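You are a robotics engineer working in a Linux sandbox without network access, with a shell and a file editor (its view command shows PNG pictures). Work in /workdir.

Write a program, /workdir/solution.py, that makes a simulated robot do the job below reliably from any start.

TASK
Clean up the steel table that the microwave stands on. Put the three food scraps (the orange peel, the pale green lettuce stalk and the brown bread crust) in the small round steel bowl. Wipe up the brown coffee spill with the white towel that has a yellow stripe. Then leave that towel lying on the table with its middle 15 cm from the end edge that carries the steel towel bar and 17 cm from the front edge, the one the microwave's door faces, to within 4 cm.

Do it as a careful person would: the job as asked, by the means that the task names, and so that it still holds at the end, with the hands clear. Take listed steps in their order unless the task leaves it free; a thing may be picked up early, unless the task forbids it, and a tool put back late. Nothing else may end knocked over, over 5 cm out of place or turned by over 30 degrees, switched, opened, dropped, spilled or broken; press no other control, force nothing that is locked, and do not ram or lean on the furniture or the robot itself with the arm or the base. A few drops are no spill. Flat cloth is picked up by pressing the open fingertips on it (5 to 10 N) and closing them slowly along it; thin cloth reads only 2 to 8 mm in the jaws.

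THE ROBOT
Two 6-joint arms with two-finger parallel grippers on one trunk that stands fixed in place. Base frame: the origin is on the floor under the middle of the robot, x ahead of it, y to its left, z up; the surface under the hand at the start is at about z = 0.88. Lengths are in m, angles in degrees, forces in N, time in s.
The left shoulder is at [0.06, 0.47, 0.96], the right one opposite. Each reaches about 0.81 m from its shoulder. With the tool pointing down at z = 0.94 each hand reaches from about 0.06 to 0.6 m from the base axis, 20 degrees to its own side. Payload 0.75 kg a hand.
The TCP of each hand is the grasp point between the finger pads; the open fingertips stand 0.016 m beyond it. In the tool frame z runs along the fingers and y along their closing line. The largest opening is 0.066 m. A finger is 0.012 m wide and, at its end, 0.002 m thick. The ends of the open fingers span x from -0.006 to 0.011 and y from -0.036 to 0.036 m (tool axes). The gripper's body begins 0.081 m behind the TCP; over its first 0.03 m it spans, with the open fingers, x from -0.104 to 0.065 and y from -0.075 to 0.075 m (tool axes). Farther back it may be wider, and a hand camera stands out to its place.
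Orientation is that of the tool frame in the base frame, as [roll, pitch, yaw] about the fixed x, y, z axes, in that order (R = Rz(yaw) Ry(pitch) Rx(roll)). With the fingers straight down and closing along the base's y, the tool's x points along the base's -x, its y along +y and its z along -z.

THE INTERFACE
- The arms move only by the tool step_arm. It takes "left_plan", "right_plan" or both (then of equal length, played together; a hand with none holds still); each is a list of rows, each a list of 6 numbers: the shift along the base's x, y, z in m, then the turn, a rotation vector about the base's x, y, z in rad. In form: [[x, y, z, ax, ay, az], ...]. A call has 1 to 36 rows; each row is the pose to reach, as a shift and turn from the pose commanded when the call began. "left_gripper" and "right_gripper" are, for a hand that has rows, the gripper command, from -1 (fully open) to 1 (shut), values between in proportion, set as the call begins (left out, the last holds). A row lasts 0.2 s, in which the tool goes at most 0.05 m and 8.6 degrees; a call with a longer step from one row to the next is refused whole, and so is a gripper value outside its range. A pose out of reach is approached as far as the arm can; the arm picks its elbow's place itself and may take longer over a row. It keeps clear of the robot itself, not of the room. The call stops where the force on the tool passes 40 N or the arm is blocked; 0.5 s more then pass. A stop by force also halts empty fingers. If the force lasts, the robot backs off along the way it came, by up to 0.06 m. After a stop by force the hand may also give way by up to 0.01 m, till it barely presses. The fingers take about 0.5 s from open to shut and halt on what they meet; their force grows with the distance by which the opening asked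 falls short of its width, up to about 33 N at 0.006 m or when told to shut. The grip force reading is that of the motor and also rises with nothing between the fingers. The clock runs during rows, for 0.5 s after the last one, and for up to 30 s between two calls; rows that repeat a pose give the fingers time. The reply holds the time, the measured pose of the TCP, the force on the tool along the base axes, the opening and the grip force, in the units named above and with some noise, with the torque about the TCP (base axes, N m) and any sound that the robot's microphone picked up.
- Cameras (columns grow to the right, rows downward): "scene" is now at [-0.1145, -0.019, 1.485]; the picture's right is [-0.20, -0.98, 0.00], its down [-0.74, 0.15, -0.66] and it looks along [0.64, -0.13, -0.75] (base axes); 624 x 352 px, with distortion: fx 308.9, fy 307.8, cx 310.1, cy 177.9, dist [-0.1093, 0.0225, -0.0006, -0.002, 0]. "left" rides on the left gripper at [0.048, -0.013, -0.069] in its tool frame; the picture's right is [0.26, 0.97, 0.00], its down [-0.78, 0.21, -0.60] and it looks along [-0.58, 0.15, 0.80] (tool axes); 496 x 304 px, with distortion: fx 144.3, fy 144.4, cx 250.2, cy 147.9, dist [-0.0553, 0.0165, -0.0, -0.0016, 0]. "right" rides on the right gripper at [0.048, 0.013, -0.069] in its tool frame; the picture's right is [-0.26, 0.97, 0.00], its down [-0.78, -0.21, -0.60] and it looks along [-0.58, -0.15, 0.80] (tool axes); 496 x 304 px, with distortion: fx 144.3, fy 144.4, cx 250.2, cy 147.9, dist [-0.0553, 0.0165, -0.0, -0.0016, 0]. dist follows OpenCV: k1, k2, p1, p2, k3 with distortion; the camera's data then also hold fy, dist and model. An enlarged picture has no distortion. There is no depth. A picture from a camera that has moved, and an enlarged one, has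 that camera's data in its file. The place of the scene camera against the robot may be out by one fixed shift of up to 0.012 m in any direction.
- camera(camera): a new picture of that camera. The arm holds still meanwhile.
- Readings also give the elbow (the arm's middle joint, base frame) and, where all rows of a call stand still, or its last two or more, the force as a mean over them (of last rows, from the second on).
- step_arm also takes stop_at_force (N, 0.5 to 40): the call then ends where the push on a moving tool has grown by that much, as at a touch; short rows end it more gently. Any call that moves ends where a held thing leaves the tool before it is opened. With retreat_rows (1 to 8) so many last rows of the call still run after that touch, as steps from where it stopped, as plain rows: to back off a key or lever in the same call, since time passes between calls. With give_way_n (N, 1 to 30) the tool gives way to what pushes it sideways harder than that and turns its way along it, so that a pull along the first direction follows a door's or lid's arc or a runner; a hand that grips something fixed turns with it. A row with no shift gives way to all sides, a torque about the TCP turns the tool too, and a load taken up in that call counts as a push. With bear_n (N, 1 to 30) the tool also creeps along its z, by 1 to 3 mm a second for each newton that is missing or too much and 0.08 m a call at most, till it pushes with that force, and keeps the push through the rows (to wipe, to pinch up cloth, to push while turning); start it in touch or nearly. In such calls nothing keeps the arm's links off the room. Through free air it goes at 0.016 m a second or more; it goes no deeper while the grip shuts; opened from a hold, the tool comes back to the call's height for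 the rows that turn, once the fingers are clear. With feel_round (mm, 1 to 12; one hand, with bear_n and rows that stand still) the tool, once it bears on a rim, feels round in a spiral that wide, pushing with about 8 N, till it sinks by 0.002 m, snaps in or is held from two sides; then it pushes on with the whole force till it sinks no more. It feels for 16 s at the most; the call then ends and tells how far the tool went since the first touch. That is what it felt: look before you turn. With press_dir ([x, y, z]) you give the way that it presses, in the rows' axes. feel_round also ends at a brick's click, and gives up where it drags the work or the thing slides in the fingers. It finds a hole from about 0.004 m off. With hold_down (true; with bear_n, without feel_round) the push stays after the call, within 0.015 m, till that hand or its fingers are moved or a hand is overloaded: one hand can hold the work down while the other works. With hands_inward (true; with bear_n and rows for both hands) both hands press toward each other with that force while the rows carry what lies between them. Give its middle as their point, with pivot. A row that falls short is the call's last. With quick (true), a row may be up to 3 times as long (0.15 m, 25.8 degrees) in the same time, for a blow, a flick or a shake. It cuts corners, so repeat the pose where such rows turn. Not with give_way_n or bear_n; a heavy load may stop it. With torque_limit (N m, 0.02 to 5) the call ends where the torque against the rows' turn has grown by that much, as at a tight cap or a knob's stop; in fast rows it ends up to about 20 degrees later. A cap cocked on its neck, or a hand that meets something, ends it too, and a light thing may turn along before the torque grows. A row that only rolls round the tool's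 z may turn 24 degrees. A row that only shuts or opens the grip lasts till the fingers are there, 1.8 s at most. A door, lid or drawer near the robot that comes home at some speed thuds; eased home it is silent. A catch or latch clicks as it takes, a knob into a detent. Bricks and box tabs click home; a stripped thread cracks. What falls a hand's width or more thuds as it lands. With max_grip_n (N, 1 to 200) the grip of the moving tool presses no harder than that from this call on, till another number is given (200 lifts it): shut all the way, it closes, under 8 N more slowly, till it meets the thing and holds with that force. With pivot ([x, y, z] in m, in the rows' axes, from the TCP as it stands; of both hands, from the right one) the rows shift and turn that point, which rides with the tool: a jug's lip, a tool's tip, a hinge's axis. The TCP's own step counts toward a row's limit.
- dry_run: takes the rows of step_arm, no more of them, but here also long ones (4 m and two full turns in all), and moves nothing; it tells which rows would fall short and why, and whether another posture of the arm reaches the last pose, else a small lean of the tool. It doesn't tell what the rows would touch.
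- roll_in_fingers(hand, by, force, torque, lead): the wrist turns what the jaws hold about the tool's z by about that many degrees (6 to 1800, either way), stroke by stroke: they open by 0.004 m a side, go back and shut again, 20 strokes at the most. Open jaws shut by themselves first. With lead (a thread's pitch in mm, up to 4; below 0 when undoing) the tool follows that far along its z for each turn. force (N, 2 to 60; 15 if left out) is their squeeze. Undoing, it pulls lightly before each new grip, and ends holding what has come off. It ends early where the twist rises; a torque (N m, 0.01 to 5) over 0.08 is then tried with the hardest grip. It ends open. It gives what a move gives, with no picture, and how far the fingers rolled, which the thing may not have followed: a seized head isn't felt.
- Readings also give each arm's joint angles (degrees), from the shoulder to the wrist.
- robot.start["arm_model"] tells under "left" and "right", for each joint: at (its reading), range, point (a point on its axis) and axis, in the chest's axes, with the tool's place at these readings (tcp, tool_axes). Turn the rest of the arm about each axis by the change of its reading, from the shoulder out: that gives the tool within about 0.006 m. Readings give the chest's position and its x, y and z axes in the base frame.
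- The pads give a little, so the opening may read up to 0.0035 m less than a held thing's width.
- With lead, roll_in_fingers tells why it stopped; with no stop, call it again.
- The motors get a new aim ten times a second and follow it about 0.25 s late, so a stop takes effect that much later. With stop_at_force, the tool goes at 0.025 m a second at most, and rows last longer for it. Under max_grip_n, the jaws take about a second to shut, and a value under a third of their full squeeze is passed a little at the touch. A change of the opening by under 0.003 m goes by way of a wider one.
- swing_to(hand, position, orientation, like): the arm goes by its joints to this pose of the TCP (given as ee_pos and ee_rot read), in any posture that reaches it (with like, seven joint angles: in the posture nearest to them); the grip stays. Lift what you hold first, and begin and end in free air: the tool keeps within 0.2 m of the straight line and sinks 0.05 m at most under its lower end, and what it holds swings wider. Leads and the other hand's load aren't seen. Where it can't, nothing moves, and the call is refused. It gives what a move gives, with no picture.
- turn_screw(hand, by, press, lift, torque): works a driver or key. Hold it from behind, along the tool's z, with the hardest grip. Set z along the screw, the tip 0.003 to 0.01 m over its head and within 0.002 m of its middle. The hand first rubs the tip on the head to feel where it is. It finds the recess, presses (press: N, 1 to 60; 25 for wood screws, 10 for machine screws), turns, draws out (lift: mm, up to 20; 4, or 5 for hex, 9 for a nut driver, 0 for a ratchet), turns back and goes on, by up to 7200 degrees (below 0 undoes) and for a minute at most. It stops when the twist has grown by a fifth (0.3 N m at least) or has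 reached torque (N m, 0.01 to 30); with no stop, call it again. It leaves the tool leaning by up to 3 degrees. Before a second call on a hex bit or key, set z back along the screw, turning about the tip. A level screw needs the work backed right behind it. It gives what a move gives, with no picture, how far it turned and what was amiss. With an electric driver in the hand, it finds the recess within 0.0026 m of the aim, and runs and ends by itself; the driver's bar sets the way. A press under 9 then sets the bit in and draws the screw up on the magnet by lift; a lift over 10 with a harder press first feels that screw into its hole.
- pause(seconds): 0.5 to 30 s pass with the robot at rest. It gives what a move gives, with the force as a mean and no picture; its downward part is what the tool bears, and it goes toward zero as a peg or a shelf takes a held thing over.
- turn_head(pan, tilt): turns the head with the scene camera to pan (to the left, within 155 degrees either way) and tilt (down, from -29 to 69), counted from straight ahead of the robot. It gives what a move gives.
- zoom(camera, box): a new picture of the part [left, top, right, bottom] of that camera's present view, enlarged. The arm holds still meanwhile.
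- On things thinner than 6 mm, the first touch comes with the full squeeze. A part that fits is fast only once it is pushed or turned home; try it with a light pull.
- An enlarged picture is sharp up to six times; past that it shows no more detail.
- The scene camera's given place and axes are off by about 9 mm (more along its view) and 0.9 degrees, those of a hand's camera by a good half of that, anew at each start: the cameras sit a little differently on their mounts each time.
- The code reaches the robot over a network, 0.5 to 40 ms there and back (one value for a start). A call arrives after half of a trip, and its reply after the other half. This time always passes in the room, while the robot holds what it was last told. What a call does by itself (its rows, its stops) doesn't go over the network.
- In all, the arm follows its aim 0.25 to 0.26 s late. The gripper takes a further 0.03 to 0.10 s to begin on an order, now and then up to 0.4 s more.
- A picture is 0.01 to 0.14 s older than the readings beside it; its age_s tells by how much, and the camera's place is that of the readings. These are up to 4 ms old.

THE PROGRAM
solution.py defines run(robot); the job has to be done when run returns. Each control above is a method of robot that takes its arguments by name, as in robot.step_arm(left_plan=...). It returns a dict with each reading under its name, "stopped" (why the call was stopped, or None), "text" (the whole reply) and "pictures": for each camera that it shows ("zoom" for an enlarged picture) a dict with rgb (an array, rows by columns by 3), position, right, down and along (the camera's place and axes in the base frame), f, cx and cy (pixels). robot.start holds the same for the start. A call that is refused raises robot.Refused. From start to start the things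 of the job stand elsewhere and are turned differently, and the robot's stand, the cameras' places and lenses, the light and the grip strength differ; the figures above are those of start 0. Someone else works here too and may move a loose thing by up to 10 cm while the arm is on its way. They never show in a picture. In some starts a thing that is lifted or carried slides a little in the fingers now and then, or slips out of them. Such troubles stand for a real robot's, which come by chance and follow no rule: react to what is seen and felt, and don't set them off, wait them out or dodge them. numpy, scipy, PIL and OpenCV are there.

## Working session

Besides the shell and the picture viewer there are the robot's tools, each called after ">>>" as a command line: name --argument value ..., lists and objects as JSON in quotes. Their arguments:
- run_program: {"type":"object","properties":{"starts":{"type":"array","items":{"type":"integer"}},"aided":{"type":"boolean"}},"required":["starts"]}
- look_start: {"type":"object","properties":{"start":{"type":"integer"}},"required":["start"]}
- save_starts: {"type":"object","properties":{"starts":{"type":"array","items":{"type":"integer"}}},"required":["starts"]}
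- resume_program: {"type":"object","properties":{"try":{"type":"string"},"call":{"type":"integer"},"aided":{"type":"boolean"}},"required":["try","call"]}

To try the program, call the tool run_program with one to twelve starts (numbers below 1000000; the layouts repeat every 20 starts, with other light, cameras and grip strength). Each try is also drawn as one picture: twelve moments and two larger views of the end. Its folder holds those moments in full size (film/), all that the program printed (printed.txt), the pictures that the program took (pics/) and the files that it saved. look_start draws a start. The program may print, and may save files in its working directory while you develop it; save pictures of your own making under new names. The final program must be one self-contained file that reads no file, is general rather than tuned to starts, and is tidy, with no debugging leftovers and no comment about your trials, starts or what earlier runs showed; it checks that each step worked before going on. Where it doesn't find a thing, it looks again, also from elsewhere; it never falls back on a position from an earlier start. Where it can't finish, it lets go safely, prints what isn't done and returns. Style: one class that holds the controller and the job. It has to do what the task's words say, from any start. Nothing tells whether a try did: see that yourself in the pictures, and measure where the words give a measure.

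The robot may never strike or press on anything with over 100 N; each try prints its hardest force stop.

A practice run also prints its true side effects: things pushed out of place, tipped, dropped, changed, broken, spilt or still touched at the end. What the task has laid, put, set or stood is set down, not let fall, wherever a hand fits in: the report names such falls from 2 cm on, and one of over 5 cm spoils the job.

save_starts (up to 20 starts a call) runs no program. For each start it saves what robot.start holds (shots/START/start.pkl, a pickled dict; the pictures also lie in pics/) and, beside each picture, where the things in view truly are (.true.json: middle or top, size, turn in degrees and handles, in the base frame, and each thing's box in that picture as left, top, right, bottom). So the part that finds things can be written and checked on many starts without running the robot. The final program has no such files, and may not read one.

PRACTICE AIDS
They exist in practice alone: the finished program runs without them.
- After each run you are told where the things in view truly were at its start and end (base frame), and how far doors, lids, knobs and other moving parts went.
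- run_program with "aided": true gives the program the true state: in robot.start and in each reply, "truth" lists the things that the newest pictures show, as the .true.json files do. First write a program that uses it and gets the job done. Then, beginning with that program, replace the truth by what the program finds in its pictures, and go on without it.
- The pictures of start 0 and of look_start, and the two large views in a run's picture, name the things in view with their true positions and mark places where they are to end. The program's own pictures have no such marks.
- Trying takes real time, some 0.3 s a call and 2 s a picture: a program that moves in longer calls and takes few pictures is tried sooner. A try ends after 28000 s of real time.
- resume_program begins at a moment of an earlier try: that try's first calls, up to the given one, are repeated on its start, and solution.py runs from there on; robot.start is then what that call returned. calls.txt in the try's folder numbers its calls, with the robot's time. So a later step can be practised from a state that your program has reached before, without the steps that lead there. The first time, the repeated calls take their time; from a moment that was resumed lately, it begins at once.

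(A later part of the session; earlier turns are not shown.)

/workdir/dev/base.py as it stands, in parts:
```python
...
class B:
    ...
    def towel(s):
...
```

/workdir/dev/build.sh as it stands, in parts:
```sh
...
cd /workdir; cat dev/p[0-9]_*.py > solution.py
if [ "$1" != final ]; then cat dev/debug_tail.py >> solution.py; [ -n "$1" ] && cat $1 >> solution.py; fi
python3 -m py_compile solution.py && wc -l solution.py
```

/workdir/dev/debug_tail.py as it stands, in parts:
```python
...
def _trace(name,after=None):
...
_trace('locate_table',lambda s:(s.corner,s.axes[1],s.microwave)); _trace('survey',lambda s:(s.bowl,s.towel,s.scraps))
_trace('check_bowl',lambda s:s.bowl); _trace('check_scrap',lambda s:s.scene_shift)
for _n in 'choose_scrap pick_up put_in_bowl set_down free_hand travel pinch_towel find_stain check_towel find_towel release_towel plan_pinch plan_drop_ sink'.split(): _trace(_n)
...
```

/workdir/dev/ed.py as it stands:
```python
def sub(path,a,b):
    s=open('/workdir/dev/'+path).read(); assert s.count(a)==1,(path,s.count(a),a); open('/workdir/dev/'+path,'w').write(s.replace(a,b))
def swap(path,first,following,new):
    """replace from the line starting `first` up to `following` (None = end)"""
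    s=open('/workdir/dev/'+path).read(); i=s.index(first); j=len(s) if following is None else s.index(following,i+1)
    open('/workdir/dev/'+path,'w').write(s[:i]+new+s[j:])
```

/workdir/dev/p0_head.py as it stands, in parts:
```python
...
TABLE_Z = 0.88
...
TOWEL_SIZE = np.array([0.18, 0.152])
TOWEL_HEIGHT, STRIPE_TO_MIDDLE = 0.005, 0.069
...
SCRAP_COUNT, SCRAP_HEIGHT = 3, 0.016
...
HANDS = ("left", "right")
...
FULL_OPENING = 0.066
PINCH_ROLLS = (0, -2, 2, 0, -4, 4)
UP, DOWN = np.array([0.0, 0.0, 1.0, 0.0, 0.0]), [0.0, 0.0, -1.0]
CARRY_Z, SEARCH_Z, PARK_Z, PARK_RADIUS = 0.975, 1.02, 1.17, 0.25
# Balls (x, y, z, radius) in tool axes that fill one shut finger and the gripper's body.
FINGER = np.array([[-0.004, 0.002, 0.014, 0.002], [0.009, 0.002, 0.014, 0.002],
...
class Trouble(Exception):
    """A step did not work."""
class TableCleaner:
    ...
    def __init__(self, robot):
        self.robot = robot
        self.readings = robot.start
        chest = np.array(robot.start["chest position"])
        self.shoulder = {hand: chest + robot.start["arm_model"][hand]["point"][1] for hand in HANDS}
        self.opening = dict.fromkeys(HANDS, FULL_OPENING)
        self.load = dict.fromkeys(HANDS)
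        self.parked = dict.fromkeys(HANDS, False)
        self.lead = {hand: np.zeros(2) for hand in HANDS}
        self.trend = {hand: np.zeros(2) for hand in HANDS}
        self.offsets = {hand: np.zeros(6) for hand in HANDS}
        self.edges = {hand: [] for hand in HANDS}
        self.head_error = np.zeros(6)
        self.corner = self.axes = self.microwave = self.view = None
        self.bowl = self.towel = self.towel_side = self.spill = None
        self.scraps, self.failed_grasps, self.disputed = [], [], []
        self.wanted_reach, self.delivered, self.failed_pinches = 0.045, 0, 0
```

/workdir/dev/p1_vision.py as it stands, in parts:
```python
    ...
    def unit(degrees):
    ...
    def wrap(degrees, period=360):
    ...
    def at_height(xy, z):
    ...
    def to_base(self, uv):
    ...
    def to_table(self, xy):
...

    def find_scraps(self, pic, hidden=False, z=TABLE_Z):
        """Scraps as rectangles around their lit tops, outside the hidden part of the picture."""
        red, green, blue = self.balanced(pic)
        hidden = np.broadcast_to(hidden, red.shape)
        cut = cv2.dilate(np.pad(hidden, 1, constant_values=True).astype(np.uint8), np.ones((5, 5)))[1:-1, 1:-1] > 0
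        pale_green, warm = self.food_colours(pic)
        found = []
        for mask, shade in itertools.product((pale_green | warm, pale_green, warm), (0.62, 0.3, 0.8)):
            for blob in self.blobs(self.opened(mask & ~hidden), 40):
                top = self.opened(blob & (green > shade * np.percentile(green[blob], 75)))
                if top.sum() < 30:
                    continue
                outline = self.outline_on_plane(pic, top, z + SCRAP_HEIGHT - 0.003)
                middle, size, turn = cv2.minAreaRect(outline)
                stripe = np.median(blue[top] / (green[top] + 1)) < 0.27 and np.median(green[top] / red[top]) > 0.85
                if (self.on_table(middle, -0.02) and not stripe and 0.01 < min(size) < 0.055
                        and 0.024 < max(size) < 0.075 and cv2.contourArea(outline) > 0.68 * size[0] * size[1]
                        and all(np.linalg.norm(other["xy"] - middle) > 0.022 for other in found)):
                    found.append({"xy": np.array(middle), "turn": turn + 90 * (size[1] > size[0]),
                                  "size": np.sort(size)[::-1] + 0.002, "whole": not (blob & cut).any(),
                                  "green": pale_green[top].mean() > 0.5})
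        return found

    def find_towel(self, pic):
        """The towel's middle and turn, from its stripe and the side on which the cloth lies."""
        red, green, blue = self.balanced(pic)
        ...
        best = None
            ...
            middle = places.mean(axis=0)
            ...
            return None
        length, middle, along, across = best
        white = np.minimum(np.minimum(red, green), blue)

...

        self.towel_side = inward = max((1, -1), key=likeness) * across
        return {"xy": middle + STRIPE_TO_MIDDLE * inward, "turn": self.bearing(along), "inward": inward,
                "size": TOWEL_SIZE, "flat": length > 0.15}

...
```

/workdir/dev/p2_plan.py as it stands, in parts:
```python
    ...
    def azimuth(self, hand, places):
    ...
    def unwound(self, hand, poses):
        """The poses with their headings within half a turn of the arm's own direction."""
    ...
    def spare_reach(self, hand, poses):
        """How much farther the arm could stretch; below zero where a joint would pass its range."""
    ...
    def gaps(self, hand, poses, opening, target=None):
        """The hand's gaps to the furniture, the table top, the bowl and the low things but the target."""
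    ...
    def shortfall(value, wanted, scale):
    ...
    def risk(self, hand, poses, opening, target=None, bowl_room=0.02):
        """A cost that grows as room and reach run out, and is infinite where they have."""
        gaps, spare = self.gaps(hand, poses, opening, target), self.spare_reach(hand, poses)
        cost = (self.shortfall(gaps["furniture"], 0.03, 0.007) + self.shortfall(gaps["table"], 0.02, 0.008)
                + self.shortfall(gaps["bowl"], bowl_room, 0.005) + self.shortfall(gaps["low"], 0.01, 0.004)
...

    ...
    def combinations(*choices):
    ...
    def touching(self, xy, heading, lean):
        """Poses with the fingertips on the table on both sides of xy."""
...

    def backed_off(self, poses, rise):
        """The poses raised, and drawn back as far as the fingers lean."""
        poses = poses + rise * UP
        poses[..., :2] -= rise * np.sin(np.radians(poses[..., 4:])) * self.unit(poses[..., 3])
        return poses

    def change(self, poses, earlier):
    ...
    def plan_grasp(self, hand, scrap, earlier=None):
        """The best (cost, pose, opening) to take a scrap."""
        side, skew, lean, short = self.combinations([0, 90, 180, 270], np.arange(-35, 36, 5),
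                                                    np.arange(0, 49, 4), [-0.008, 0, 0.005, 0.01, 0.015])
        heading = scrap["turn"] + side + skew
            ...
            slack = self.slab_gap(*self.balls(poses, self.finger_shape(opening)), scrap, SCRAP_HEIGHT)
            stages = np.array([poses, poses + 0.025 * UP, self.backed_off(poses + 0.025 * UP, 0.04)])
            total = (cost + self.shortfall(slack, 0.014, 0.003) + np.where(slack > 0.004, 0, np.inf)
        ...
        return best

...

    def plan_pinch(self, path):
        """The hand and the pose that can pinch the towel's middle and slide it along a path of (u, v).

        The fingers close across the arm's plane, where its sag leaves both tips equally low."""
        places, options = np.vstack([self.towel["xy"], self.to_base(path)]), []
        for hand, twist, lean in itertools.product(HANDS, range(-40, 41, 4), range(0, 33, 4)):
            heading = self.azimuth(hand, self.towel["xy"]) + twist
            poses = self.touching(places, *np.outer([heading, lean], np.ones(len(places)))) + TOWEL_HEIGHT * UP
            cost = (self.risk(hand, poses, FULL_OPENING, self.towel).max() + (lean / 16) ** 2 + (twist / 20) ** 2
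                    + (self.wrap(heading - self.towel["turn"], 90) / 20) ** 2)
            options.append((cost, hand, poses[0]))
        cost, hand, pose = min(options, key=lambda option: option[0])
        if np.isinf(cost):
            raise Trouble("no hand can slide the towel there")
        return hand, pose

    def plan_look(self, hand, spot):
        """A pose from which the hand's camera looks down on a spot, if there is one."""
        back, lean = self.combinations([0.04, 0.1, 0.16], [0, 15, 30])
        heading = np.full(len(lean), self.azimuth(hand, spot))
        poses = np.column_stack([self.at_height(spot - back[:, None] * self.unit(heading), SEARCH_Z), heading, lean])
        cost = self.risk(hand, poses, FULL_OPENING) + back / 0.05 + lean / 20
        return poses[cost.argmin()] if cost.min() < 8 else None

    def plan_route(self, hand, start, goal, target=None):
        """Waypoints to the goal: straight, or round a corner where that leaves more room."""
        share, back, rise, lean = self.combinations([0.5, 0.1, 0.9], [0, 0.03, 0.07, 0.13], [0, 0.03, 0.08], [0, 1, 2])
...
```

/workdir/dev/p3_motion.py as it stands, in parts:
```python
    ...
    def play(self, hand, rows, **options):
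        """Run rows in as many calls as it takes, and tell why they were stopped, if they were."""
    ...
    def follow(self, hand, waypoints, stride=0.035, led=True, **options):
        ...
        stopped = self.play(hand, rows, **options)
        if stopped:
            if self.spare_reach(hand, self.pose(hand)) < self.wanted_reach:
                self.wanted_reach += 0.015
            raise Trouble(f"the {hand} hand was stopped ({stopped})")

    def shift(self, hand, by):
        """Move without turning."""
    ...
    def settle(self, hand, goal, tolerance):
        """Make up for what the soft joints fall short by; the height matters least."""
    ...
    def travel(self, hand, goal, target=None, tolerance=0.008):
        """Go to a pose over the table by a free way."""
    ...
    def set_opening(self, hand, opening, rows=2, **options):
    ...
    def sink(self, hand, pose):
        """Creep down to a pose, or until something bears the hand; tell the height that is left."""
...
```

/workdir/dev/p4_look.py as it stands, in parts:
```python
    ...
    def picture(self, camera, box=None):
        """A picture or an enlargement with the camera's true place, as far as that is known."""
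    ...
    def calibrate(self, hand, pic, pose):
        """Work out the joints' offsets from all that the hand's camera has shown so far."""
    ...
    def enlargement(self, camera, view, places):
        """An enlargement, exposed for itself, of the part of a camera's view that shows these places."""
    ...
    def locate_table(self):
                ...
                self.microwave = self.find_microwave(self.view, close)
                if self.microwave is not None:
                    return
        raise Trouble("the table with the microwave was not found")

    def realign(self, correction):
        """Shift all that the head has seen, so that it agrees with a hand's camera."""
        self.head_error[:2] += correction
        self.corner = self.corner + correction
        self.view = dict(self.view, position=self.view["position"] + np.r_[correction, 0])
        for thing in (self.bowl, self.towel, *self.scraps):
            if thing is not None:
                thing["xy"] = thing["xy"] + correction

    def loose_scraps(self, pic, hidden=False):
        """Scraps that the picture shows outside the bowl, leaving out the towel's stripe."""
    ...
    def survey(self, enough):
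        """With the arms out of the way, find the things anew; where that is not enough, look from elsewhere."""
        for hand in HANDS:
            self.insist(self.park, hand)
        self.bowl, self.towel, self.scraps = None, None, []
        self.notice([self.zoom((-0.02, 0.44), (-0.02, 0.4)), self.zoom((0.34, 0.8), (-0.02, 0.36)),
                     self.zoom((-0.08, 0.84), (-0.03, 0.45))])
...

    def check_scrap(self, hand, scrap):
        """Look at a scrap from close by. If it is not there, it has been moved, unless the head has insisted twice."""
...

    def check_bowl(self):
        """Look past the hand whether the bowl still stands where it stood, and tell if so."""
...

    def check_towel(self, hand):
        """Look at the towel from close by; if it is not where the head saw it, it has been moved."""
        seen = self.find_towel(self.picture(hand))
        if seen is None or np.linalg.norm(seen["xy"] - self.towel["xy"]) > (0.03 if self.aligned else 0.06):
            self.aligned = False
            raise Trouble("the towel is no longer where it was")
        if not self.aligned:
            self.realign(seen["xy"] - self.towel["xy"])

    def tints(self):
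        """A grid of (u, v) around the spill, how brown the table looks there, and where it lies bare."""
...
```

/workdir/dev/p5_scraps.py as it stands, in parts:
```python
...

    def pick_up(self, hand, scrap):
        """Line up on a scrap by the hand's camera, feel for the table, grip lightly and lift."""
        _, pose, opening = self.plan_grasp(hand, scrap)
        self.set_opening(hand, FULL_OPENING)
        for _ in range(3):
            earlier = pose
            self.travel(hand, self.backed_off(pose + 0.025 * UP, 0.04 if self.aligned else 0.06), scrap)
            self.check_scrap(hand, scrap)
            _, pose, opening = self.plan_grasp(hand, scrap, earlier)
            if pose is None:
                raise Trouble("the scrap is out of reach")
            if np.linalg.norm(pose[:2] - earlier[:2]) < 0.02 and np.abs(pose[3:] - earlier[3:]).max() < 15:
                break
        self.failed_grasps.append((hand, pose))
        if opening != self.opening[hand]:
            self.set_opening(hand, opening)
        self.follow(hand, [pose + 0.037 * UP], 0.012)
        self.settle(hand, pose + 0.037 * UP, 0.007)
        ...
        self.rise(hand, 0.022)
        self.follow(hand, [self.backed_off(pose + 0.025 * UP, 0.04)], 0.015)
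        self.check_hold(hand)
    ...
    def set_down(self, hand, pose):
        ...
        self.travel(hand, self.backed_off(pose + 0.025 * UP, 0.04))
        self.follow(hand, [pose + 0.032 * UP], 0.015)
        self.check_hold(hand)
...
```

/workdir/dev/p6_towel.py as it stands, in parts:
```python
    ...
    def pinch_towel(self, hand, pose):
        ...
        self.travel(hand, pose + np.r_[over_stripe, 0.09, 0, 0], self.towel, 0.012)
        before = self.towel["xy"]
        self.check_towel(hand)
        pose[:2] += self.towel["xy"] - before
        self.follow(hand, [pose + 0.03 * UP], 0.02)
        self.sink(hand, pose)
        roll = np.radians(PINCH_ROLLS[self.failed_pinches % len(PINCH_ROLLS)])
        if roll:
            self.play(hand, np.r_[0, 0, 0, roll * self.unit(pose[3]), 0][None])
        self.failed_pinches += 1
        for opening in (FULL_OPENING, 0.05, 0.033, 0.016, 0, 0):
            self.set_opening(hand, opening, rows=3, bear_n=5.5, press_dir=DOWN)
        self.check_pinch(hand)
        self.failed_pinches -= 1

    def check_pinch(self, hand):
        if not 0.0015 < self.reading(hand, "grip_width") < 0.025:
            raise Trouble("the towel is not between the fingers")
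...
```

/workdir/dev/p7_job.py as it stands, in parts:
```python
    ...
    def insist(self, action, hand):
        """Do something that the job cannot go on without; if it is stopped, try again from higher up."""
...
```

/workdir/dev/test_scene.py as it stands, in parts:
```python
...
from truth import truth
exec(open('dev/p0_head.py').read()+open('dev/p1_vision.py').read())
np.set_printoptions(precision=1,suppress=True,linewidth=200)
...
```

```bash
cd /workdir && cat > /tmp/e1.py <<'EOF'
import sys; sys.path.insert(0,'/workdir/dev')
from ed import *
sub('p0_head.py','''PINCH_ROLLS = (0, -2, 2, 0, -4, 4)
''','''PINCH_TRIES = ((8, 0), (10, -1.5), (10, 1.5), (10, -3), (10, 3))  # push in N, roll in degrees
''')
sub('p0_head.py','''CARRY_Z, SEARCH_Z, PARK_Z, PARK_RADIUS = 0.975, 1.02, 1.17, 0.25
''','''HOVER, CARRY_Z, SEARCH_Z, PARK_Z, PARK_RADIUS = 0.035, 0.975, 1.02, 1.17, 0.25
''')
sub('p0_head.py','''        self.wanted_reach, self.delivered, self.failed_pinches = 0.045, 0, 0
''','''        self.lined_up = set()
        self.wanted_reach, self.wanted_room, self.delivered, self.failed_pinches = 0.045, 0.03, 0, 0
''')
sub('p1_vision.py','def find_scraps(self, pic, hidden=False, z=TABLE_Z):','def find_scraps(self, pic, hidden=False):')
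sub('p1_vision.py','z + SCRAP_HEIGHT - 0.003','TABLE_Z + SCRAP_HEIGHT - 0.003')
sub('p1_vision.py',''', "whole": not (blob & cut).any(),
                                  "green": pale_green[top].mean() > 0.5})''',''', "whole": not (blob & cut).any()})''')
sub('p1_vision.py',''', "inward": inward,
                "size": TOWEL_SIZE, "flat": length > 0.15}''',''', "inward": inward,
                "size": TOWEL_SIZE}''')
sub('p1_vision.py','        length, middle, along, across = best\n','        _, middle, along, across = best\n')

sub('p2_plan.py','self.shortfall(gaps["furniture"], 0.03, 0.007) + self.shortfall(gaps["table"], 0.02, 0.008)','self.shortfall(gaps["furniture"], self.wanted_room, 0.007) + self.shortfall(gaps["table"], 0.02, 0.008)')
sub('p2_plan.py','''    def backed_off(self, poses, rise):
        """The poses raised, and drawn back as far as the fingers lean."""
        poses = poses + rise * UP
        poses[..., :2] -= rise * np.sin(np.radians(poses[..., 4:])) * self.unit(poses[..., 3])
        return poses
''','''    def backed_off(self, poses):
        """The poses raised, and drawn back as far as the fingers lean."""
        poses = poses + (HOVER + 0.03) * UP
        poses[..., :2] -= 0.045 * np.sin(np.radians(poses[..., 4:])) * self.unit(poses[..., 3])
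        return poses
''')
sub('p2_plan.py','stages = np.array([poses, poses + 0.025 * UP, self.backed_off(poses + 0.025 * UP, 0.04)])','stages = np.array([poses, poses + HOVER * UP, self.backed_off(poses)])')
sub('p2_plan.py','np.arange(0, 49, 4), [-0.008','np.arange(0, 53, 4), [-0.008')
swap('p2_plan.py','    def plan_pinch(self, path):','    def plan_route(','''    def plan_pinch(self, path):
        """The hand and the pose that can pinch the towel squarely at its middle and slide it along a path of (u, v)."""
        places, options = np.vstack([self.towel["xy"], self.to_base(path)]), []
        for hand, side, skew, lean in itertools.product(HANDS, range(0, 360, 90), (0, -10, 10), range(0, 33, 4)):
            heading = self.towel["turn"] + side + skew
            poses = self.touching(places, *np.outer([heading, lean], np.ones(len(places)))) + TOWEL_HEIGHT * UP
            twist = self.wrap(heading - self.azimuth(hand, poses[0]))
            cost = (self.risk(hand, poses, FULL_OPENING, self.towel).max() + ((lean - 16) / 16) ** 2
                    + (twist / 40) ** 2 + (skew / 7) ** 2)
            options.append((cost, hand, self.unwound(hand, poses[0])))
        cost, hand, pose = min(options, key=lambda option: option[0])
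        if np.isinf(cost):
            raise Trouble("no hand can slide the towel there")
        return hand, pose

    def plan_look(self, hand, spot):
        """A pose well clear of the furniture from which the hand's camera looks down on a spot, if there is one."""
        back, aside, lean = self.combinations([0.04, 0.1, 0.16], [0, 0.04, 0.08], [0, 15, 30])
        heading = np.full(len(lean), self.azimuth(hand, spot))
        places = spot - back[:, None] * self.unit(heading) - aside[:, None] * self.axes[1]
        poses = np.column_stack([self.at_height(places, SEARCH_Z), heading, lean])
        cost = (self.risk(hand, poses, FULL_OPENING) + (back + aside) / 0.05 + lean / 20
                + self.shortfall(self.gaps(hand, poses, FULL_OPENING)["furniture"], 0.075, 0.015))
        return poses[cost.argmin()] if cost.min() < 12 else None

''')

sub('p3_motion.py','''            if self.spare_reach(hand, self.pose(hand)) < self.wanted_reach:
                self.wanted_reach += 0.015
            raise Trouble(f"the {hand} hand was stopped ({stopped})")

    def shift''','''            self.give_up(hand, stopped)

    def give_up(self, hand, stopped):
        """End a move that was stopped, and from now on leave more of what was short."""
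        pose = self.pose(hand)
        if self.spare_reach(hand, pose) < self.wanted_reach:
            self.wanted_reach += 0.015
        if self.microwave is not None and self.gaps(hand, pose, FULL_OPENING)["furniture"] < self.wanted_room:
            self.wanted_room += 0.01
        raise Trouble(f"the {hand} hand was stopped ({stopped})")

    def shift''')
sub('p3_motion.py','''            if stopped:
                raise Trouble(f"the {hand} hand was stopped ({stopped})")
            idle''','''            if stopped:
                self.give_up(hand, stopped)
            idle''')

sub('p4_look.py','''                if self.microwave is not None:
                    return
        raise Trouble("the table with the microwave was not found")
''','''                if self.microwave is not None:
                    return
        raise Trouble("the table with the microwave was not found")

    def get_ready(self):
        """Move the arms out of the way, find the table, and calibrate the arms by its edges."""
        first_poses = {hand: self.pose(hand) for hand in HANDS}
        for hand in HANDS:
            self.insist(self.park, hand)
        self.locate_table()
        for hand in HANDS:
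            self.calibrate(hand, self.robot.start["pictures"][hand], first_poses[hand])
            self.picture(hand)
''')
swap('p4_look.py','    def check_scrap(self','    def check_bowl(','''    def doubts(self, thing):
        """How often a hand's camera has missed a thing at this very place."""
        return sum(np.linalg.norm(self.to_table(thing["xy"]) - place) < 0.008 for place in self.disputed)

    def dispute(self, thing, name):
        """Take a thing to have been moved, unless the head has seen it there again and again."""
        if self.doubts(thing) < 2:
            self.disputed.append(self.to_table(thing["xy"]))
            raise Trouble(f"{name} is no longer where it was")

    def check_scrap(self, hand, scrap):
        """Look at a scrap with the hand's camera and line the head's view of things up with it."""
        view = self.picture(hand)
        close = self.enlargement(hand, view, scrap["xy"] + 0.06 * self.unit(np.arange(0, 360, 30)))
        seen = self.loose_scraps(close) + self.loose_scraps(view)

        def believable(miss):
            shared = any(np.linalg.norm(known["xy"] + miss - other["xy"]) < 0.01
                         for known in self.scraps if known is not scrap for other in seen)
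            return np.linalg.norm(miss) < (0.05 if shared or self.doubts(scrap) else 0.016)

        matches = [other for other in seen if believable(other["xy"] - scrap["xy"])]
        if not matches:
            return self.dispute(scrap, "a scrap")
        match = min(matches, key=lambda other: np.linalg.norm(other["xy"] - scrap["xy"]) + 0.02 * (not other["whole"])
                    + 0.03 * abs(np.log(other["size"].prod() / scrap["size"].prod())))
        self.realign(match["xy"] - scrap["xy"])
        self.lined_up.add(hand)
        if match["whole"] and match["size"].prod() > 0.7 * scrap["size"].prod():
            square = scrap["size"][0] < 1.25 * scrap["size"][1]
            scrap["turn"] += self.wrap(match["turn"] - scrap["turn"], 90 if square else 180)

''')
swap('p4_look.py','    def check_towel(self','    def tints(','''    def check_towel(self, hand):
        """Look whether the hand's camera shows the towel where the head saw it."""
        seen = self.find_towel(self.picture(hand))
        if seen is None or np.linalg.norm(seen["xy"] - self.towel["xy"]) > 0.03:
            self.dispute(self.towel, "the towel")

''')

sub('p5_scraps.py','''            if not self.aligned:
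                cost += self.shortfall(self.gaps(hand, pose, FULL_OPENING)["furniture"], 0.1, 0.02)
''','')
sub('p5_scraps.py','''        _, pose, opening = self.plan_grasp(hand, scrap)
        self.set_opening(hand, FULL_OPENING)
        for _ in range(3):
            earlier = pose
            self.travel(hand, self.backed_off(pose + 0.025 * UP, 0.04 if self.aligned else 0.06), scrap)
            self.check_scrap(hand, scrap)
            _, pose, opening = self.plan_grasp(hand, scrap, earlier)
            if pose is None:
                raise Trouble("the scrap is out of reach")
''','''        self.set_opening(hand, FULL_OPENING)
        lookout = None if hand in self.lined_up else self.plan_look(hand, scrap["xy"])
        if lookout is not None:
            self.travel(hand, lookout, tolerance=0.015)
            self.check_scrap(hand, scrap)
        pose, opening = self.grasp_for(hand, scrap)
        for _ in range(3):
            earlier = pose
            self.travel(hand, self.backed_off(pose), scrap)
            self.check_scrap(hand, scrap)
            pose, opening = self.grasp_for(hand, scrap, earlier)
''')
sub('p5_scraps.py','''    def pick_up(self''','''    def grasp_for(self, hand, scrap, earlier=None):
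        _, pose, opening = self.plan_grasp(hand, scrap, earlier)
        if pose is None:
            raise Trouble("the scrap is out of reach")
        return pose, opening

    def pick_up(self''')
s=open('/workdir/dev/p5_scraps.py').read()
s=s.replace('0.037 * UP','HOVER * UP').replace('0.032 * UP','HOVER * UP').replace('self.backed_off(pose + 0.025 * UP, 0.04)','self.backed_off(pose)')
open('/workdir/dev/p5_scraps.py','w').write(s)

swap('p6_towel.py','        before = self.towel["xy"]','    def check_pinch','''        self.check_towel(hand)
        self.follow(hand, [pose + HOVER * UP], 0.02)
        self.settle(hand, pose + HOVER * UP, 0.008)
        self.sink(hand, pose)
        push, roll = PINCH_TRIES[self.failed_pinches % len(PINCH_TRIES)]
        if roll:
            self.play(hand, np.r_[0, 0, 0, np.radians(roll) * self.unit(pose[3]), 0][None])
        self.failed_pinches += 1
        self.set_opening(hand, FULL_OPENING, rows=10, bear_n=push, press_dir=DOWN)
        for opening in (0.05, 0.033, 0.016, 0, 0):
            self.set_opening(hand, opening, rows=3, bear_n=push, press_dir=DOWN)
        self.check_pinch(hand)
        self.failed_pinches -= 1

''')
sub('p7_job.py','''            for hand in HANDS:
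                self.insist(self.park, hand)
            self.locate_table()
''','''            self.get_ready()
''')
sub('debug_tail.py',"_trace('check_scrap',lambda s:s.scene_shift)","_trace('check_scrap',lambda s:s.head_error[:2]); _trace('calibrate',lambda s:{h:np.degrees(s.offsets[h][[0,3,4,5]]).round(1) for h in HANDS}); _trace('level_head',lambda s:np.degrees(s.head_error[3:]).round(2))")
EOF
python3 /tmp/e1.py && dev/build.sh && grep -n "aligned\|unseen\|scene_shift\|PINCH_ROLLS" solution.py; cat dev/test_plan.py; timeout 500 python3 dev/test_plan.py
```

```text
1361 solution.py
import sys,time; sys.path.insert(0,'dev')
from util import *; from truth import truth
ns=cleaner(); UP=ns['UP']
np.set_printoptions(precision=3,suppress=True,linewidth=200)
class R: pass
def world(s):
    r=R(); r.start=pickle.load(open(f'shots/{s%20}/start.pkl','rb')); c=ns['TableCleaner'](r); T=truth(s)
    c.corner=T['corner']; c.axes=np.array([T['u'],T['v']]); c.microwave=np.array([0.372,0.346])
    c.bowl={'xy':np.array(T['soup bowl']['centre'][:2])}
    c.towel={'xy':np.array(T['yellow-striped bar towel']['centre'][:2]),'turn':c.bearing(T['v']),'size':ns['TOWEL_SIZE']}
    c.scraps=[{'name':n,'xy':np.array(T[n]['centre'][:2]),'turn':T[n]['yaw'],'size':np.array(T[n]['size'][:2])} for n in ['orange peel','lettuce stalk','bread crust']]
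    return c,T
if __name__=='__main__':
  for s in range(20):
    c,T=world(s); t=time.time(); print('start',s)
    for sc in c.scraps:
        line=f"   {sc['name'][:3]}"
        for h in ('left','right'):
            cost,p,w=c.plan_grasp(h,sc)
            if p is None: line+=f' | {h[0]} --'; continue
            g=c.gaps(h,np.array([p,p+0.025*UP]),w,sc)
            dc,dp=c.plan_drop(h,c.load_shape(sc,p))
            line+=f" | {h[0]} {cost:.1f} rel{p[3]-c.azimuth(h,p):.0f} sk{c.wrap(p[3]-sc['turn'],90):.0f} L{p[4]:.0f} w{w*1e3:.0f} f{g['furniture'].min()*1e3:.0f} b{g['bowl'].min()*1e3:.0f} l{g['low'].min()*1e3:.0f} drop {dc:.1f}"+(f" L{dp[4]:.0f} z{dp[2]:.3f}" if np.isfinite(dc) else '')
        print(line)
    rc,rp=c.plan_relay('right','left'); print('   relay',round(rc,1),rp,c.to_table(rp),'t',round(time.time()-t,1))
start 0
   ora | l 4.8 rel-9 sk0 L32 w66 f275 b168 l47 drop 12.2 L50 z0.909 | r 0.4 rel-16 sk-0 L20 w66 f255 b195 l59 drop inf
   let | l -- | r 1.2 rel-29 sk-0 L36 w66 f73 b220 l26 drop inf
   bre | l -- | r 1.2 rel11 sk0 L36 w66 f112 b182 l32 drop inf
   relay 10.1 [  0.484  -0.096   0.898 105.     16.   ] [0.233 0.083] t 1.1
start 1
   ora | l 4.9 rel-35 sk15 L48 w66 f120 b36 l68 drop 3.0 L28 z0.915 | r 0.0 rel11 sk0 L0 w66 f149 b82 l63 drop 4.4 L28 z0.909
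   let | l -- | r 0.2 rel44 sk0 L0 w66 f192 b166 l23 drop 6.3 L28 z0.915
   bre | l -- | r 1.1 rel-47 sk0 L28 w66 f36 b19 l67 drop 3.7 L28 z0.909
   relay 0.1 [ 0.331 -0.     0.897  0.     8.   ] [0.51  0.103] t 4.3
start 2
   ora | l 14.1 rel8 sk-5 L52 w66 f188 b70 l74 drop 2.5 L20 z0.915 | r 0.0 rel-10 sk-0 L0 w66 f133 b141 l54 drop 3.3 L10 z0.909
   let | l -- | r 0.5 rel4 sk-0 L24 w66 f34 b100 l47 drop 2.2 L20 z0.909
   bre | l -- | r 0.3 rel-30 sk0 L8 w66 f30 b172 l37 drop 3.2 L10 z0.909
   relay 1.0 [  0.358  -0.05    0.896 120.      0.   ] [0.46 0.13] t 5.2
start 3
   ora | l 2.3 rel10 sk-5 L48 w66 f300 b42 l55 drop 13.0 L55 z0.915 | r 0.9 rel-85 sk0 L0 w66 f197 b29 l50 drop 7.2 L35 z0.915
   let | l -- | r 0.1 rel-27 sk-0 L4 w66 f69 b66 l34 drop 6.3 L35 z0.915
   bre | l -- | r 3.6 rel-42 sk5 L48 w66 f28 b42 l33 drop 3.7 L35 z0.915
   relay 101.8 [  0.448  -0.164   0.896 120.      0.   ] [0.26  0.055] t 2.6
start 4
   ora | l 4.3 rel-21 sk10 L48 w66 f169 b175 l73 drop 2.7 L28 z0.915 | r 0.2 rel37 sk0 L0 w66 f186 b240 l79 drop 35.9 L60 z0.927
   let | l 1.2 rel-79 sk5 L16 w66 f92 b24 l104 drop 2.1 L10 z0.909 | r 0.8 rel-9 sk0 L32 w66 f131 b67 l92 drop 31.8 L65 z0.927
   bre | l 2.1 rel2 sk0 L48 w66 f54 b116 l38 drop 2.4 L10 z0.915 | r 0.5 rel-1 sk0 L20 w66 f28 b198 l80 drop 38.2 L60 z0.933
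   relay 0.3 [  0.383  -0.026   0.897 105.      8.   ] [0.434 0.105] t 4.1
start 5
   ora | l 2.9 rel64 sk-10 L44 w66 f296 b225 l28 drop 10.1 L50 z0.909 | r 0.4 rel-31 sk0 L20 w66 f260 b197 l41 drop inf
   let | l -- | r 0.3 rel-21 sk0 L16 w66 f53 b219 l57 drop inf
   bre | l -- | r 10.5 rel16 sk-20 L52 w66 f33 b111 l17 drop inf
   relay 2.5 [  0.485  -0.064   0.899 105.     32.   ] [0.257 0.11 ] t 1.3
start 6
   ora | l 0.6 rel50 sk-5 L16 w66 f209 b140 l117 drop 2.0 L0 z0.909 | r 0.7 rel-78 sk0 L0 w66 f173 b133 l94 drop 14.1 L55 z0.915
   let | l 11.4 rel53 sk-35 L48 w66 f121 b104 l16 drop 3.6 L20 z0.921 | r 0.1 rel-17 sk-0 L8 w66 f38 b116 l89 drop 12.6 L55 z0.915
   bre | l 11.8 rel62 sk-25 L48 w66 f33 b30 l30 drop 3.0 L28 z0.915 | r 3.7 rel-7 sk-0 L48 w66 f29 b62 l18 drop 10.4 L50 z0.909
   relay 0.1 [ 0.332  0.024  0.897 30.     8.   ] [0.434 0.104] t 5.0
start 7
   ora | l 11.6 rel21 sk5 L52 w66 f180 b15 l25 drop 4.3 L35 z0.915 | r 1.2 rel15 sk-5 L36 w66 f104 b60 l21 drop 28.2 L60 z0.927
   let | l -- | r 0.1 rel-10 sk0 L12 w66 f125 b130 l11 drop 30.9 L60 z0.927
   bre | l -- | r 0.6 rel-43 sk0 L16 w66 f67 b148 l23 drop 31.6 L60 z0.927
   relay 2.1 [  0.467  -0.046   0.899 105.     32.   ] [0.257 0.085] t 1.8
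start 8
   ora | l -- | r 0.1 rel-21 sk0 L0 w66 f56 b91 l44 drop 2.7 L0 z0.909
   let | l -- | r 8.9 rel-43 sk-0 L36 w43 f257 b118 l1 drop 2.2 L20 z0.915
   bre | l 9.2 rel10 sk-10 L44 w66 f25 b13 l88 drop 2.9 L10 z0.915 | r 1.2 rel15 sk0 L36 w66 f33 b51 l39 drop 2.6 L0 z0.915
   relay 1.3 [ 0.308  0.072  0.898 90.    16.   ] [0.582 0.08 ] t 4.9
start 9
   ora | l -- | r 0.1 rel-31 sk0 L0 w66 f155 b148 l26 drop 3.9 L20 z0.909
   let | l -- | r 0.3 rel-48 sk0 L0 w66 f106 b139 l15 drop 3.4 L20 z0.909
   bre | l -- | r 0.8 rel43 sk0 L20 w66 f28 b122 l46 drop 3.3 L20 z0.909
   relay 0.4 [ 0.306 -0.     0.897  0.     8.   ] [0.51  0.078] t 4.2
start 10
   ora | l 5.1 rel25 sk0 L36 w66 f242 b204 l17 drop 5.9 L45 z0.909 | r 0.4 rel20 sk5 L16 w66 f192 b198 l10 drop inf
   let | l 5.1 rel68 sk-20 L48 w66 f307 b244 l13 drop 4.9 L45 z0.909 | r 0.3 rel-20 sk-0 L16 w58 f268 b206 l9 drop inf
   bre | l -- | r 3.5 rel-1 sk-5 L44 w66 f24 b252 l53 drop inf
   relay 4.6 [ 0.501  0.022  0.899 90.    48.   ] [0.329 0.061] t 2.2
start 11
   ora | l 0.4 rel-60 sk0 L0 w66 f221 b46 l61 drop 2.7 L0 z0.909 | r --
   let | l 0.5 rel-62 sk0 L0 w66 f51 b94 l24 drop 2.4 L0 z0.909 | r --
   bre | l 7.2 rel-19 sk5 L48 w66 f21 b10 l68 drop 3.4 L20 z0.909 | r --
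   relay inf [0.283 0.25  0.896 0.    0.   ] [0.06  0.055] t 3.7
start 12
   ora | l 10.4 rel-25 sk5 L52 w66 f194 b80 l16 drop 2.9 L20 z0.915 | r 0.4 rel-54 sk0 L0 w66 f192 b148 l34 drop 7.5 L40 z0.915
   let | l 21.3 rel10 sk-30 L52 w66 f190 b75 l4 drop 3.4 L28 z0.921 | r 0.5 rel-61 sk0 L0 w66 f147 b128 l24 drop 7.0 L35 z0.915
   bre | l -- | r 1.4 rel10 sk0 L40 w66 f33 b91 l43 drop 3.7 L35 z0.909
   relay 0.4 [ 0.356 -0.     0.897  0.     8.   ] [0.46  0.078] t 4.4
start 13
   ora | l 2.3 rel-11 sk5 L48 w66 f201 b114 l60 drop 2.7 L20 z0.915 | r 0.3 rel50 sk0 L0 w66 f204 b159 l75 drop 9.5 L45 z0.915
   let | l 4.0 rel11 sk-15 L48 w66 f109 b28 l18 drop 3.3 L35 z0.915 | r 0.7 rel-66 sk5 L8 w66 f57 b82 l32 drop 8.6 L45 z0.915
   bre | l 3.1 rel-6 sk-5 L24 w66 f89 b13 l47 drop 2.7 L10 z0.909 | r 0.3 rel-14 sk0 L12 w66 f66 b45 l15 drop 7.1 L45 z0.909
   relay 0.4 [ 0.358 -0.001  0.897 75.     8.   ] [0.459 0.08 ] t 5.4
start 14
   ora | l 2.2 rel-29 sk5 L44 w66 f166 b130 l18 drop 2.8 L20 z0.915 | r 0.1 rel26 sk0 L0 w66 f192 b174 l26 drop 10.4 L50 z0.915
   let | l 5.7 rel27 sk-15 L52 w66 f155 b142 l18 drop 3.1 L35 z0.915 | r 0.5 rel-63 sk0 L0 w66 f99 b204 l31 drop 9.6 L50 z0.915
   bre | l 4.8 rel77 sk-10 L36 w66 f44 b26 l132 drop 2.6 L0 z0.915 | r 1.7 rel-11 sk0 L44 w66 f43 b33 l120 drop 7.8 L45 z0.909
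   relay 0.1 [ 0.333 -0.025  0.896 90.     0.   ] [0.385 0.105] t 5.4
start 15
   ora | l 7.3 rel-31 sk20 L44 w66 f252 b14 l63 drop 9.6 L45 z0.909 | r 0.2 rel32 sk0 L12 w66 f194 b74 l56 drop 12.4 L50 z0.915
   let | l -- | r 0.7 rel12 sk0 L28 w66 f54 b82 l59 drop 10.4 L55 z0.915
   bre | l -- | r 1.5 rel46 sk0 L36 w66 f52 b260 l122 drop 10.4 L50 z0.909
   relay 22.1 [ 0.512 -0.023  0.899 -0.    40.   ] [0.355 0.05 ] t 2.0
start 16
   ora | l 7.5 rel-30 sk0 L44 w66 f45 b16 l68 drop 2.0 L10 z0.915 | r 0.2 rel-44 sk0 L0 w66 f30 b78 l47 drop 3.9 L20 z0.909
   let | l -- | r 0.1 rel35 sk0 L0 w66 f118 b152 l63 drop 3.4 L20 z0.909
   bre | l 0.3 rel8 sk0 L16 w66 f32 b30 l131 drop 2.2 L0 z0.909 | r 2.0 rel1 sk0 L36 w66 f32 b18 l85 drop 2.6 L20 z0.915
   relay 1.1 [  0.308  -0.1     0.896 120.      0.   ] [0.41 0.08] t 6.0
start 17
   ora | l 8.6 rel-33 sk0 L52 w66 f234 b58 l62 drop 13.0 L55 z0.915 | r 1.0 rel-34 sk0 L32 w66 f220 b145 l29 drop inf
   let | l -- | r 0.1 rel-4 sk-0 L12 w66 f148 b172 l26 drop inf
   bre | l -- | r 12.9 rel3 sk-20 L52 w66 f18 b154 l50 drop inf
   relay 22.9 [  0.461  -0.074   0.899 -30.     24.   ] [0.234 0.051] t 1.0
start 18
   ora | l 6.5 rel2 sk-0 L48 w66 f194 b99 l9 drop 2.6 L0 z0.915 | r 5.6 rel-113 sk0 L0 w66 f189 b165 l9 drop 6.2 L35 z0.909
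   let | l 6.1 rel9 sk-10 L52 w58 f137 b64 l9 drop 3.8 L28 z0.921 | r 0.9 rel-83 sk0 L0 w66 f111 b142 l11 drop 6.9 L35 z0.915
   bre | l 30.9 rel26 sk20 L48 w66 f8 b2 l179 drop 3.7 L28 z0.915 | r --
   relay 0.1 [ 0.332  0.024  0.897 45.     8.   ] [0.434 0.104] t 5.3
start 19
   ora | l 0.7 rel75 sk0 L0 w66 f126 b73 l38 drop 2.7 L0 z0.909 | r 0.7 rel-47 sk5 L20 w66 f172 b92 l36 drop 26.2 L60 z0.927
   let | l 0.2 rel-28 sk0 L8 w66 f93 b77 l24 drop 1.9 L0 z0.909 | r 0.4 rel37 sk0 L16 w66 f95 b110 l30 drop 23.5 L60 z0.921
   bre | l 0.3 rel-27 sk0 L8 w66 f36 b30 l24 drop 2.6 L0 z0.909 | r 2.3 rel-40 sk0 L44 w66 f88 b39 l9 drop 22.7 L60 z0.927
   relay 0.5 [  0.308  -0.075   0.896 120.      0.   ] [0.335 0.08 ] t 6.2
```

>>> run_program --starts '[100,104,111,118]' --aided true

```text
start 100: the program ran to its end; ended at 596 s after 384 calls; force stops 0; side effects: none; picture: runs/020_start100/film.png
truly, at the start (base frame, m): orange peel middle [0.47, -0.028, 0.887], turned 31.0 degrees; soup bowl middle [0.718, 0.151, 0.906], turned 8.0 degrees; lettuce stalk middle [0.639, -0.181, 0.888], turned -2.0 degrees; bread crust middle [0.602, -0.088, 0.889], turned -134.0 degrees; yellow-striped bar towel middle [0.425, -0.208, 0.884], its own corners [[0.415, -0.094, 0.881], [0.409, -0.098, 0.883], [0.414, -0.102, 0.884], [0.42, -0.104, 0.885]], 26% lying open
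truly, at the end (base frame, m): orange peel middle [0.716, 0.147, 0.894], turned 62.0 degrees; soup bowl middle [0.714, 0.15, 0.906], turned 6.0 degrees; lettuce stalk middle [0.702, 0.149, 0.909], turned 155.0 degrees; bread crust middle [0.704, 0.146, 0.926], turned -27.0 degrees; yellow-striped bar towel middle [0.486, -0.213, 0.885], its own corners [[0.474, -0.1, 0.881], [0.468, -0.104, 0.882], [0.471, -0.108, 0.884], [0.496, -0.117, 0.886]], 27% lying open; microwave table top [0.833, -0.182, 0.88], turned -135.0 degrees
truly, parts that move: microwave time dial turns from 0 (shut) to 330 (open) degrees: 0 at the start, 0 to 0 on the way, 0 at the end; microwave start button slides from 0 (shut) to 2 (open) mm: -0 at the start, -0 to -0 on the way, -0 at the end; microwave stop button slides from 0 (shut) to 2 (open) mm: -0 at the start, -0 to -0 on the way, -0 at the end; microwave door turns from 0 (shut) to 100 (open) degrees: 0 at the start, 0 to 0 on the way, 0 at the end; microwave turntable turns from 0 (shut) to 90 (open) degrees: 0 at the start, 0 to 0 on the way, 0 at the end
Looking again, because the scrap touched something above the bowl.
Looking again, because the scrap touched something above the bowl.
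Done: putting the scraps in the bowl.
Looking again, because the towel is no longer where it was.
Looking again, because the towel is no longer where it was.
Done: wiping up the spill.
Done: laying the towel in its place.
real 1088 sim 596.0 calls 384

start 104: the program ran to its end; ended at 1363 s after 866 calls; force stops 0; side effects: none; picture: runs/020_start104/film.png
truly, at the start (base frame, m): orange peel middle [0.347, -0.177, 0.887], turned 83.0 degrees; soup bowl middle [0.42, 0.23, 0.906], turned -176.0 degrees; lettuce stalk middle [0.414, 0.069, 0.888], turned -132.0 degrees; bread crust middle [0.502, -0.074, 0.889], turned -49.0 degrees; yellow-striped bar towel middle [0.398, -0.347, 0.884], its own corners [[0.31, -0.273, 0.881], [0.309, -0.28, 0.883], [0.315, -0.28, 0.884], [0.321, -0.276, 0.885]], 26% lying open; oil bottle lid middle [0.48, 0.58, 1.083], turned -90.0 degrees; hot sauce bottle lid middle [0.55, 0.48, 1.083], turned -90.0 degrees; oil bottle middle [0.48, 0.58, 0.984], turned -90.0 degrees; hot sauce bottle middle [0.55, 0.48, 0.984], turned -90.0 degrees; microwave time dial middle [0.613, -0.088, 1.037], turned to 0.0 degrees (shut 0.0, open 330.0); dip cup middle [0.42, 0.75, 0.898], turned -90.0 degrees; microwave start button middle [0.622, -0.11, 0.929], slid to -0.0 (shut 0.0, open 0.002); microwave door middle [0.638, 0.156, 1.031], turned to 0.0 degrees (shut 0.0, open 100.0); microwave stop button middle [0.622, -0.066, 0.929], slid to -0.0 (shut 0.0, open 0.002); dip cup middle [0.42, 0.85, 0.898], turned -90.0 degrees
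truly, at the end (base frame, m): orange peel middle [0.335, -0.186, 0.887], turned 116.0 degrees; soup bowl middle [0.42, 0.23, 0.906], turned -176.0 degrees; lettuce stalk middle [0.421, 0.239, 0.895], turned -15.0 degrees; bread crust middle [0.408, 0.219, 0.908], turned -45.0 degrees; yellow-striped bar towel middle [0.45, -0.301, 0.885], its own corners [[0.365, -0.224, 0.881], [0.364, -0.229, 0.882], [0.364, -0.253, 0.884], [0.374, -0.234, 0.884]], 27% lying open; oil bottle lid middle [0.48, 0.58, 1.083], turned -90.0 degrees; oil bottle middle [0.48, 0.58, 0.984], turned -90.0 degrees
truly, parts that move: microwave time dial turns from 0 (shut) to 330 (open) degrees: 0 at the start, 0 to 0 on the way, 0 at the end; microwave start button slides from 0 (shut) to 2 (open) mm: -0 at the start, -0 to -0 on the way, -0 at the end; microwave door turns from 0 (shut) to 100 (open) degrees: 0 at the start, 0 to 0 on the way, 0 at the end; microwave stop button slides from 0 (shut) to 2 (open) mm: -0 at the start, -0 to -0 on the way, -0 at the end; microwave turntable turns from 0 (shut) to 90 (open) degrees: 0 at the start, 0 to 0 on the way, 0 at the end
Looking again, because the scrap touched something above the bowl.
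Looking again, because the scrap touched something above the bowl.
Looking again, because the scrap touched something above the bowl.
Looking again, because the scrap touched something above the bowl.
Looking again, because the scrap touched something above the bowl.
Looking again, because the scrap touched something above the bowl.
Looking again, because the scrap touched something above the bowl.
Looking again, because the scrap touched something above the bowl.
Looking again, because the scrap touched something above the bowl.
Looking again, because the scrap touched something above the bowl.
Looking again, because the scrap touched something above the bowl.
Looking again, because the scrap touched something above the bowl.
Looking again, because the scrap touched something above the bowl.
Looking again, because the scrap touched something above the bowl.
Not done: putting the scraps in the bowl, because a scrap is still on the table.
Done: wiping up the spill.
Done: laying the towel in its place.
real 2538 sim 1363.0 calls 866

start 111: the program ran to its end; ended at 975 s after 678 calls; force stops 0; side effects: lettuce stalk was let fall 3 cm into its place; picture: runs/020_start111/film.png
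truly, at the start (base frame, m): orange peel middle [0.265, 0.458, 0.887], turned 117.0 degrees; soup bowl middle [0.345, 0.6, 0.906], turned -55.0 degrees; lettuce stalk middle [0.48, 0.421, 0.888], turned -69.0 degrees; bread crust middle [0.526, 0.568, 0.889], turned -102.0 degrees; yellow-striped bar towel middle [0.348, 0.303, 0.884], its own corners [[0.26, 0.377, 0.881], [0.259, 0.37, 0.883], [0.265, 0.37, 0.884], [0.271, 0.374, 0.885]], 26% lying open; microwave time dial middle [0.563, 0.561, 1.037], turned to 0.0 degrees (shut 0.0, open 330.0)
truly, at the end (base frame, m): orange peel middle [0.264, 0.458, 0.887], turned 117.0 degrees; soup bowl middle [0.345, 0.6, 0.906], turned -56.0 degrees; lettuce stalk middle [0.343, 0.603, 0.895], turned 27.0 degrees; bread crust middle [0.517, 0.566, 0.889], turned -111.0 degrees; yellow-striped bar towel middle [0.399, 0.354, 0.884], its own corners [[0.319, 0.436, 0.881], [0.318, 0.432, 0.883], [0.324, 0.43, 0.884], [0.35, 0.416, 0.886]], 27% lying open; microwave time dial middle [0.563, 0.561, 1.037], turned to 0.0 degrees (shut 0.0, open 330.0)
truly, parts that move: microwave time dial turns from 0 (shut) to 330 (open) degrees: 0 at the start, 0 to 0 on the way, 0 at the end; microwave start button slides from 0 (shut) to 2 (open) mm: -0 at the start, -0 to -0 on the way, -0 at the end; microwave stop button slides from 0 (shut) to 2 (open) mm: -0 at the start, -0 to -0 on the way, -0 at the end; microwave door turns from 0 (shut) to 100 (open) degrees: 0 at the start, 0 to 0 on the way, 0 at the end; microwave turntable turns from 0 (shut) to 90 (open) degrees: 0 at the start, 0 to 0 on the way, 0 at the end
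Looking again, because a scrap is no longer where it was.
Looking again, because the fingers touched something above the table.
Looking again, because the fingers touched something above the table.
Looking again, because the fingers touched something above the table.
Looking again, because the fingers touched something above the table.
Looking again, because the fingers touched something above the table.
Looking again, because the fingers touched something above the table.
Looking again, because the fingers touched something above the table.
Looking again, because the fingers touched something above the table.
Looking again, because the fingers touched something above the table.
Looking again, because the fingers touched something above the table.
Looking again, because the left hand was stopped (stopped in row 5 (left hand): the held thing left the tool; the commanded pose is now the measured one).
Trying again, because the scrap slipped out of the fingers.
Looking again, because the scrap touched something above the bowl.
Looking again, because the scrap touched something above the bowl.
Looking again, because the scrap touched something above the bowl.
Not done: putting the scraps in the bowl, because a scrap is still on the table.
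Done: wiping up the spill.
Looking again, because the towel is no longer where it was.
Looking again, because the towel is no longer where it was.
Done: laying the towel in its place.
real 1782 sim 975.2 calls 678

start 118: the program ran to its end; ended at 791 s after 508 calls; force stops 0; side effects: none; picture: runs/020_start118/film.png
truly, at the start (base frame, m): orange peel middle [0.322, -0.192, 0.887], turned 24.0 degrees; soup bowl middle [0.4, 0.09, 0.906], turned 85.0 degrees; lettuce stalk middle [0.406, -0.179, 0.888], turned -43.0 degrees; bread crust middle [0.539, 0.063, 0.889], turned 55.0 degrees; yellow-striped bar towel middle [0.348, -0.297, 0.884], its own corners [[0.26, -0.223, 0.881], [0.259, -0.23, 0.883], [0.265, -0.23, 0.884], [0.27, -0.226, 0.885]], 26% lying open; hot sauce bottle lid middle [0.5, 0.53, 1.083], turned -90.0 degrees; oil bottle lid middle [0.43, 0.63, 1.083], turned -90.0 degrees; hot sauce bottle middle [0.5, 0.53, 0.984], turned -90.0 degrees; oil bottle middle [0.43, 0.63, 0.984], turned -90.0 degrees; microwave door middle [0.588, 0.206, 1.031], turned to 0.0 degrees (shut 0.0, open 100.0); microwave time dial middle [0.563, -0.039, 1.037], turned to 0.0 degrees (shut 0.0, open 330.0); dip cup middle [0.37, 0.8, 0.898], turned -90.0 degrees; microwave start button middle [0.572, -0.061, 0.929], slid to -0.0 (shut 0.0, open 0.002); microwave stop button middle [0.572, -0.017, 0.929], slid to -0.0 (shut 0.0, open 0.002)
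truly, at the end (base frame, m): orange peel middle [0.393, 0.079, 0.906], turned 28.0 degrees; soup bowl middle [0.402, 0.088, 0.906], turned 84.0 degrees; lettuce stalk middle [0.414, 0.1, 0.898], turned -48.0 degrees; bread crust middle [0.38, 0.11, 0.914], turned -42.0 degrees; yellow-striped bar towel middle [0.404, -0.243, 0.884], its own corners [[0.322, -0.162, 0.881], [0.321, -0.171, 0.883], [0.326, -0.17, 0.884], [0.331, -0.166, 0.885]], 26% lying open; oil bottle lid middle [0.43, 0.63, 1.083], turned -90.0 degrees; oil bottle middle [0.43, 0.63, 0.984], turned -90.0 degrees; dip cup middle [0.37, 0.8, 0.898], turned -90.0 degrees; hot sauce bottle lid middle [0.5, 0.53, 1.083], turned -90.0 degrees; dip cup middle [0.37, 0.9, 0.898], turned -90.0 degrees; hot sauce bottle middle [0.5, 0.53, 0.984], turned -90.0 degrees
truly, parts that move: microwave door turns from 0 (shut) to 100 (open) degrees: 0 at the start, 0 to 0 on the way, 0 at the end; microwave time dial turns from 0 (shut) to 330 (open) degrees: 0 at the start, 0 to 0 on the way, 0 at the end; microwave start button slides from 0 (shut) to 2 (open) mm: -0 at the start, -0 to -0 on the way, -0 at the end; microwave stop button slides from 0 (shut) to 2 (open) mm: -0 at the start, -0 to -0 on the way, -0 at the end; microwave turntable turns from 0 (shut) to 90 (open) degrees: 0 at the start, 0 to 0 on the way, 0 at the end
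Looking again, because a scrap is no longer where it was.
Looking again, because a scrap is no longer where it was.
Looking again, because the scrap touched something above the bowl.
Looking again, because the scrap touched something above the bowl.
Looking again, because a scrap is no longer where it was.
Looking again, because a scrap is no longer where it was.
Looking again, because the scrap touched something above the bowl.
Looking again, because a scrap is no longer where it was.
Looking again, because the scrap touched something above the bowl.
Done: putting the scraps in the bowl.
Done: wiping up the spill.
Done: laying the towel in its place.
real 1431 sim 791.2 calls 508
```

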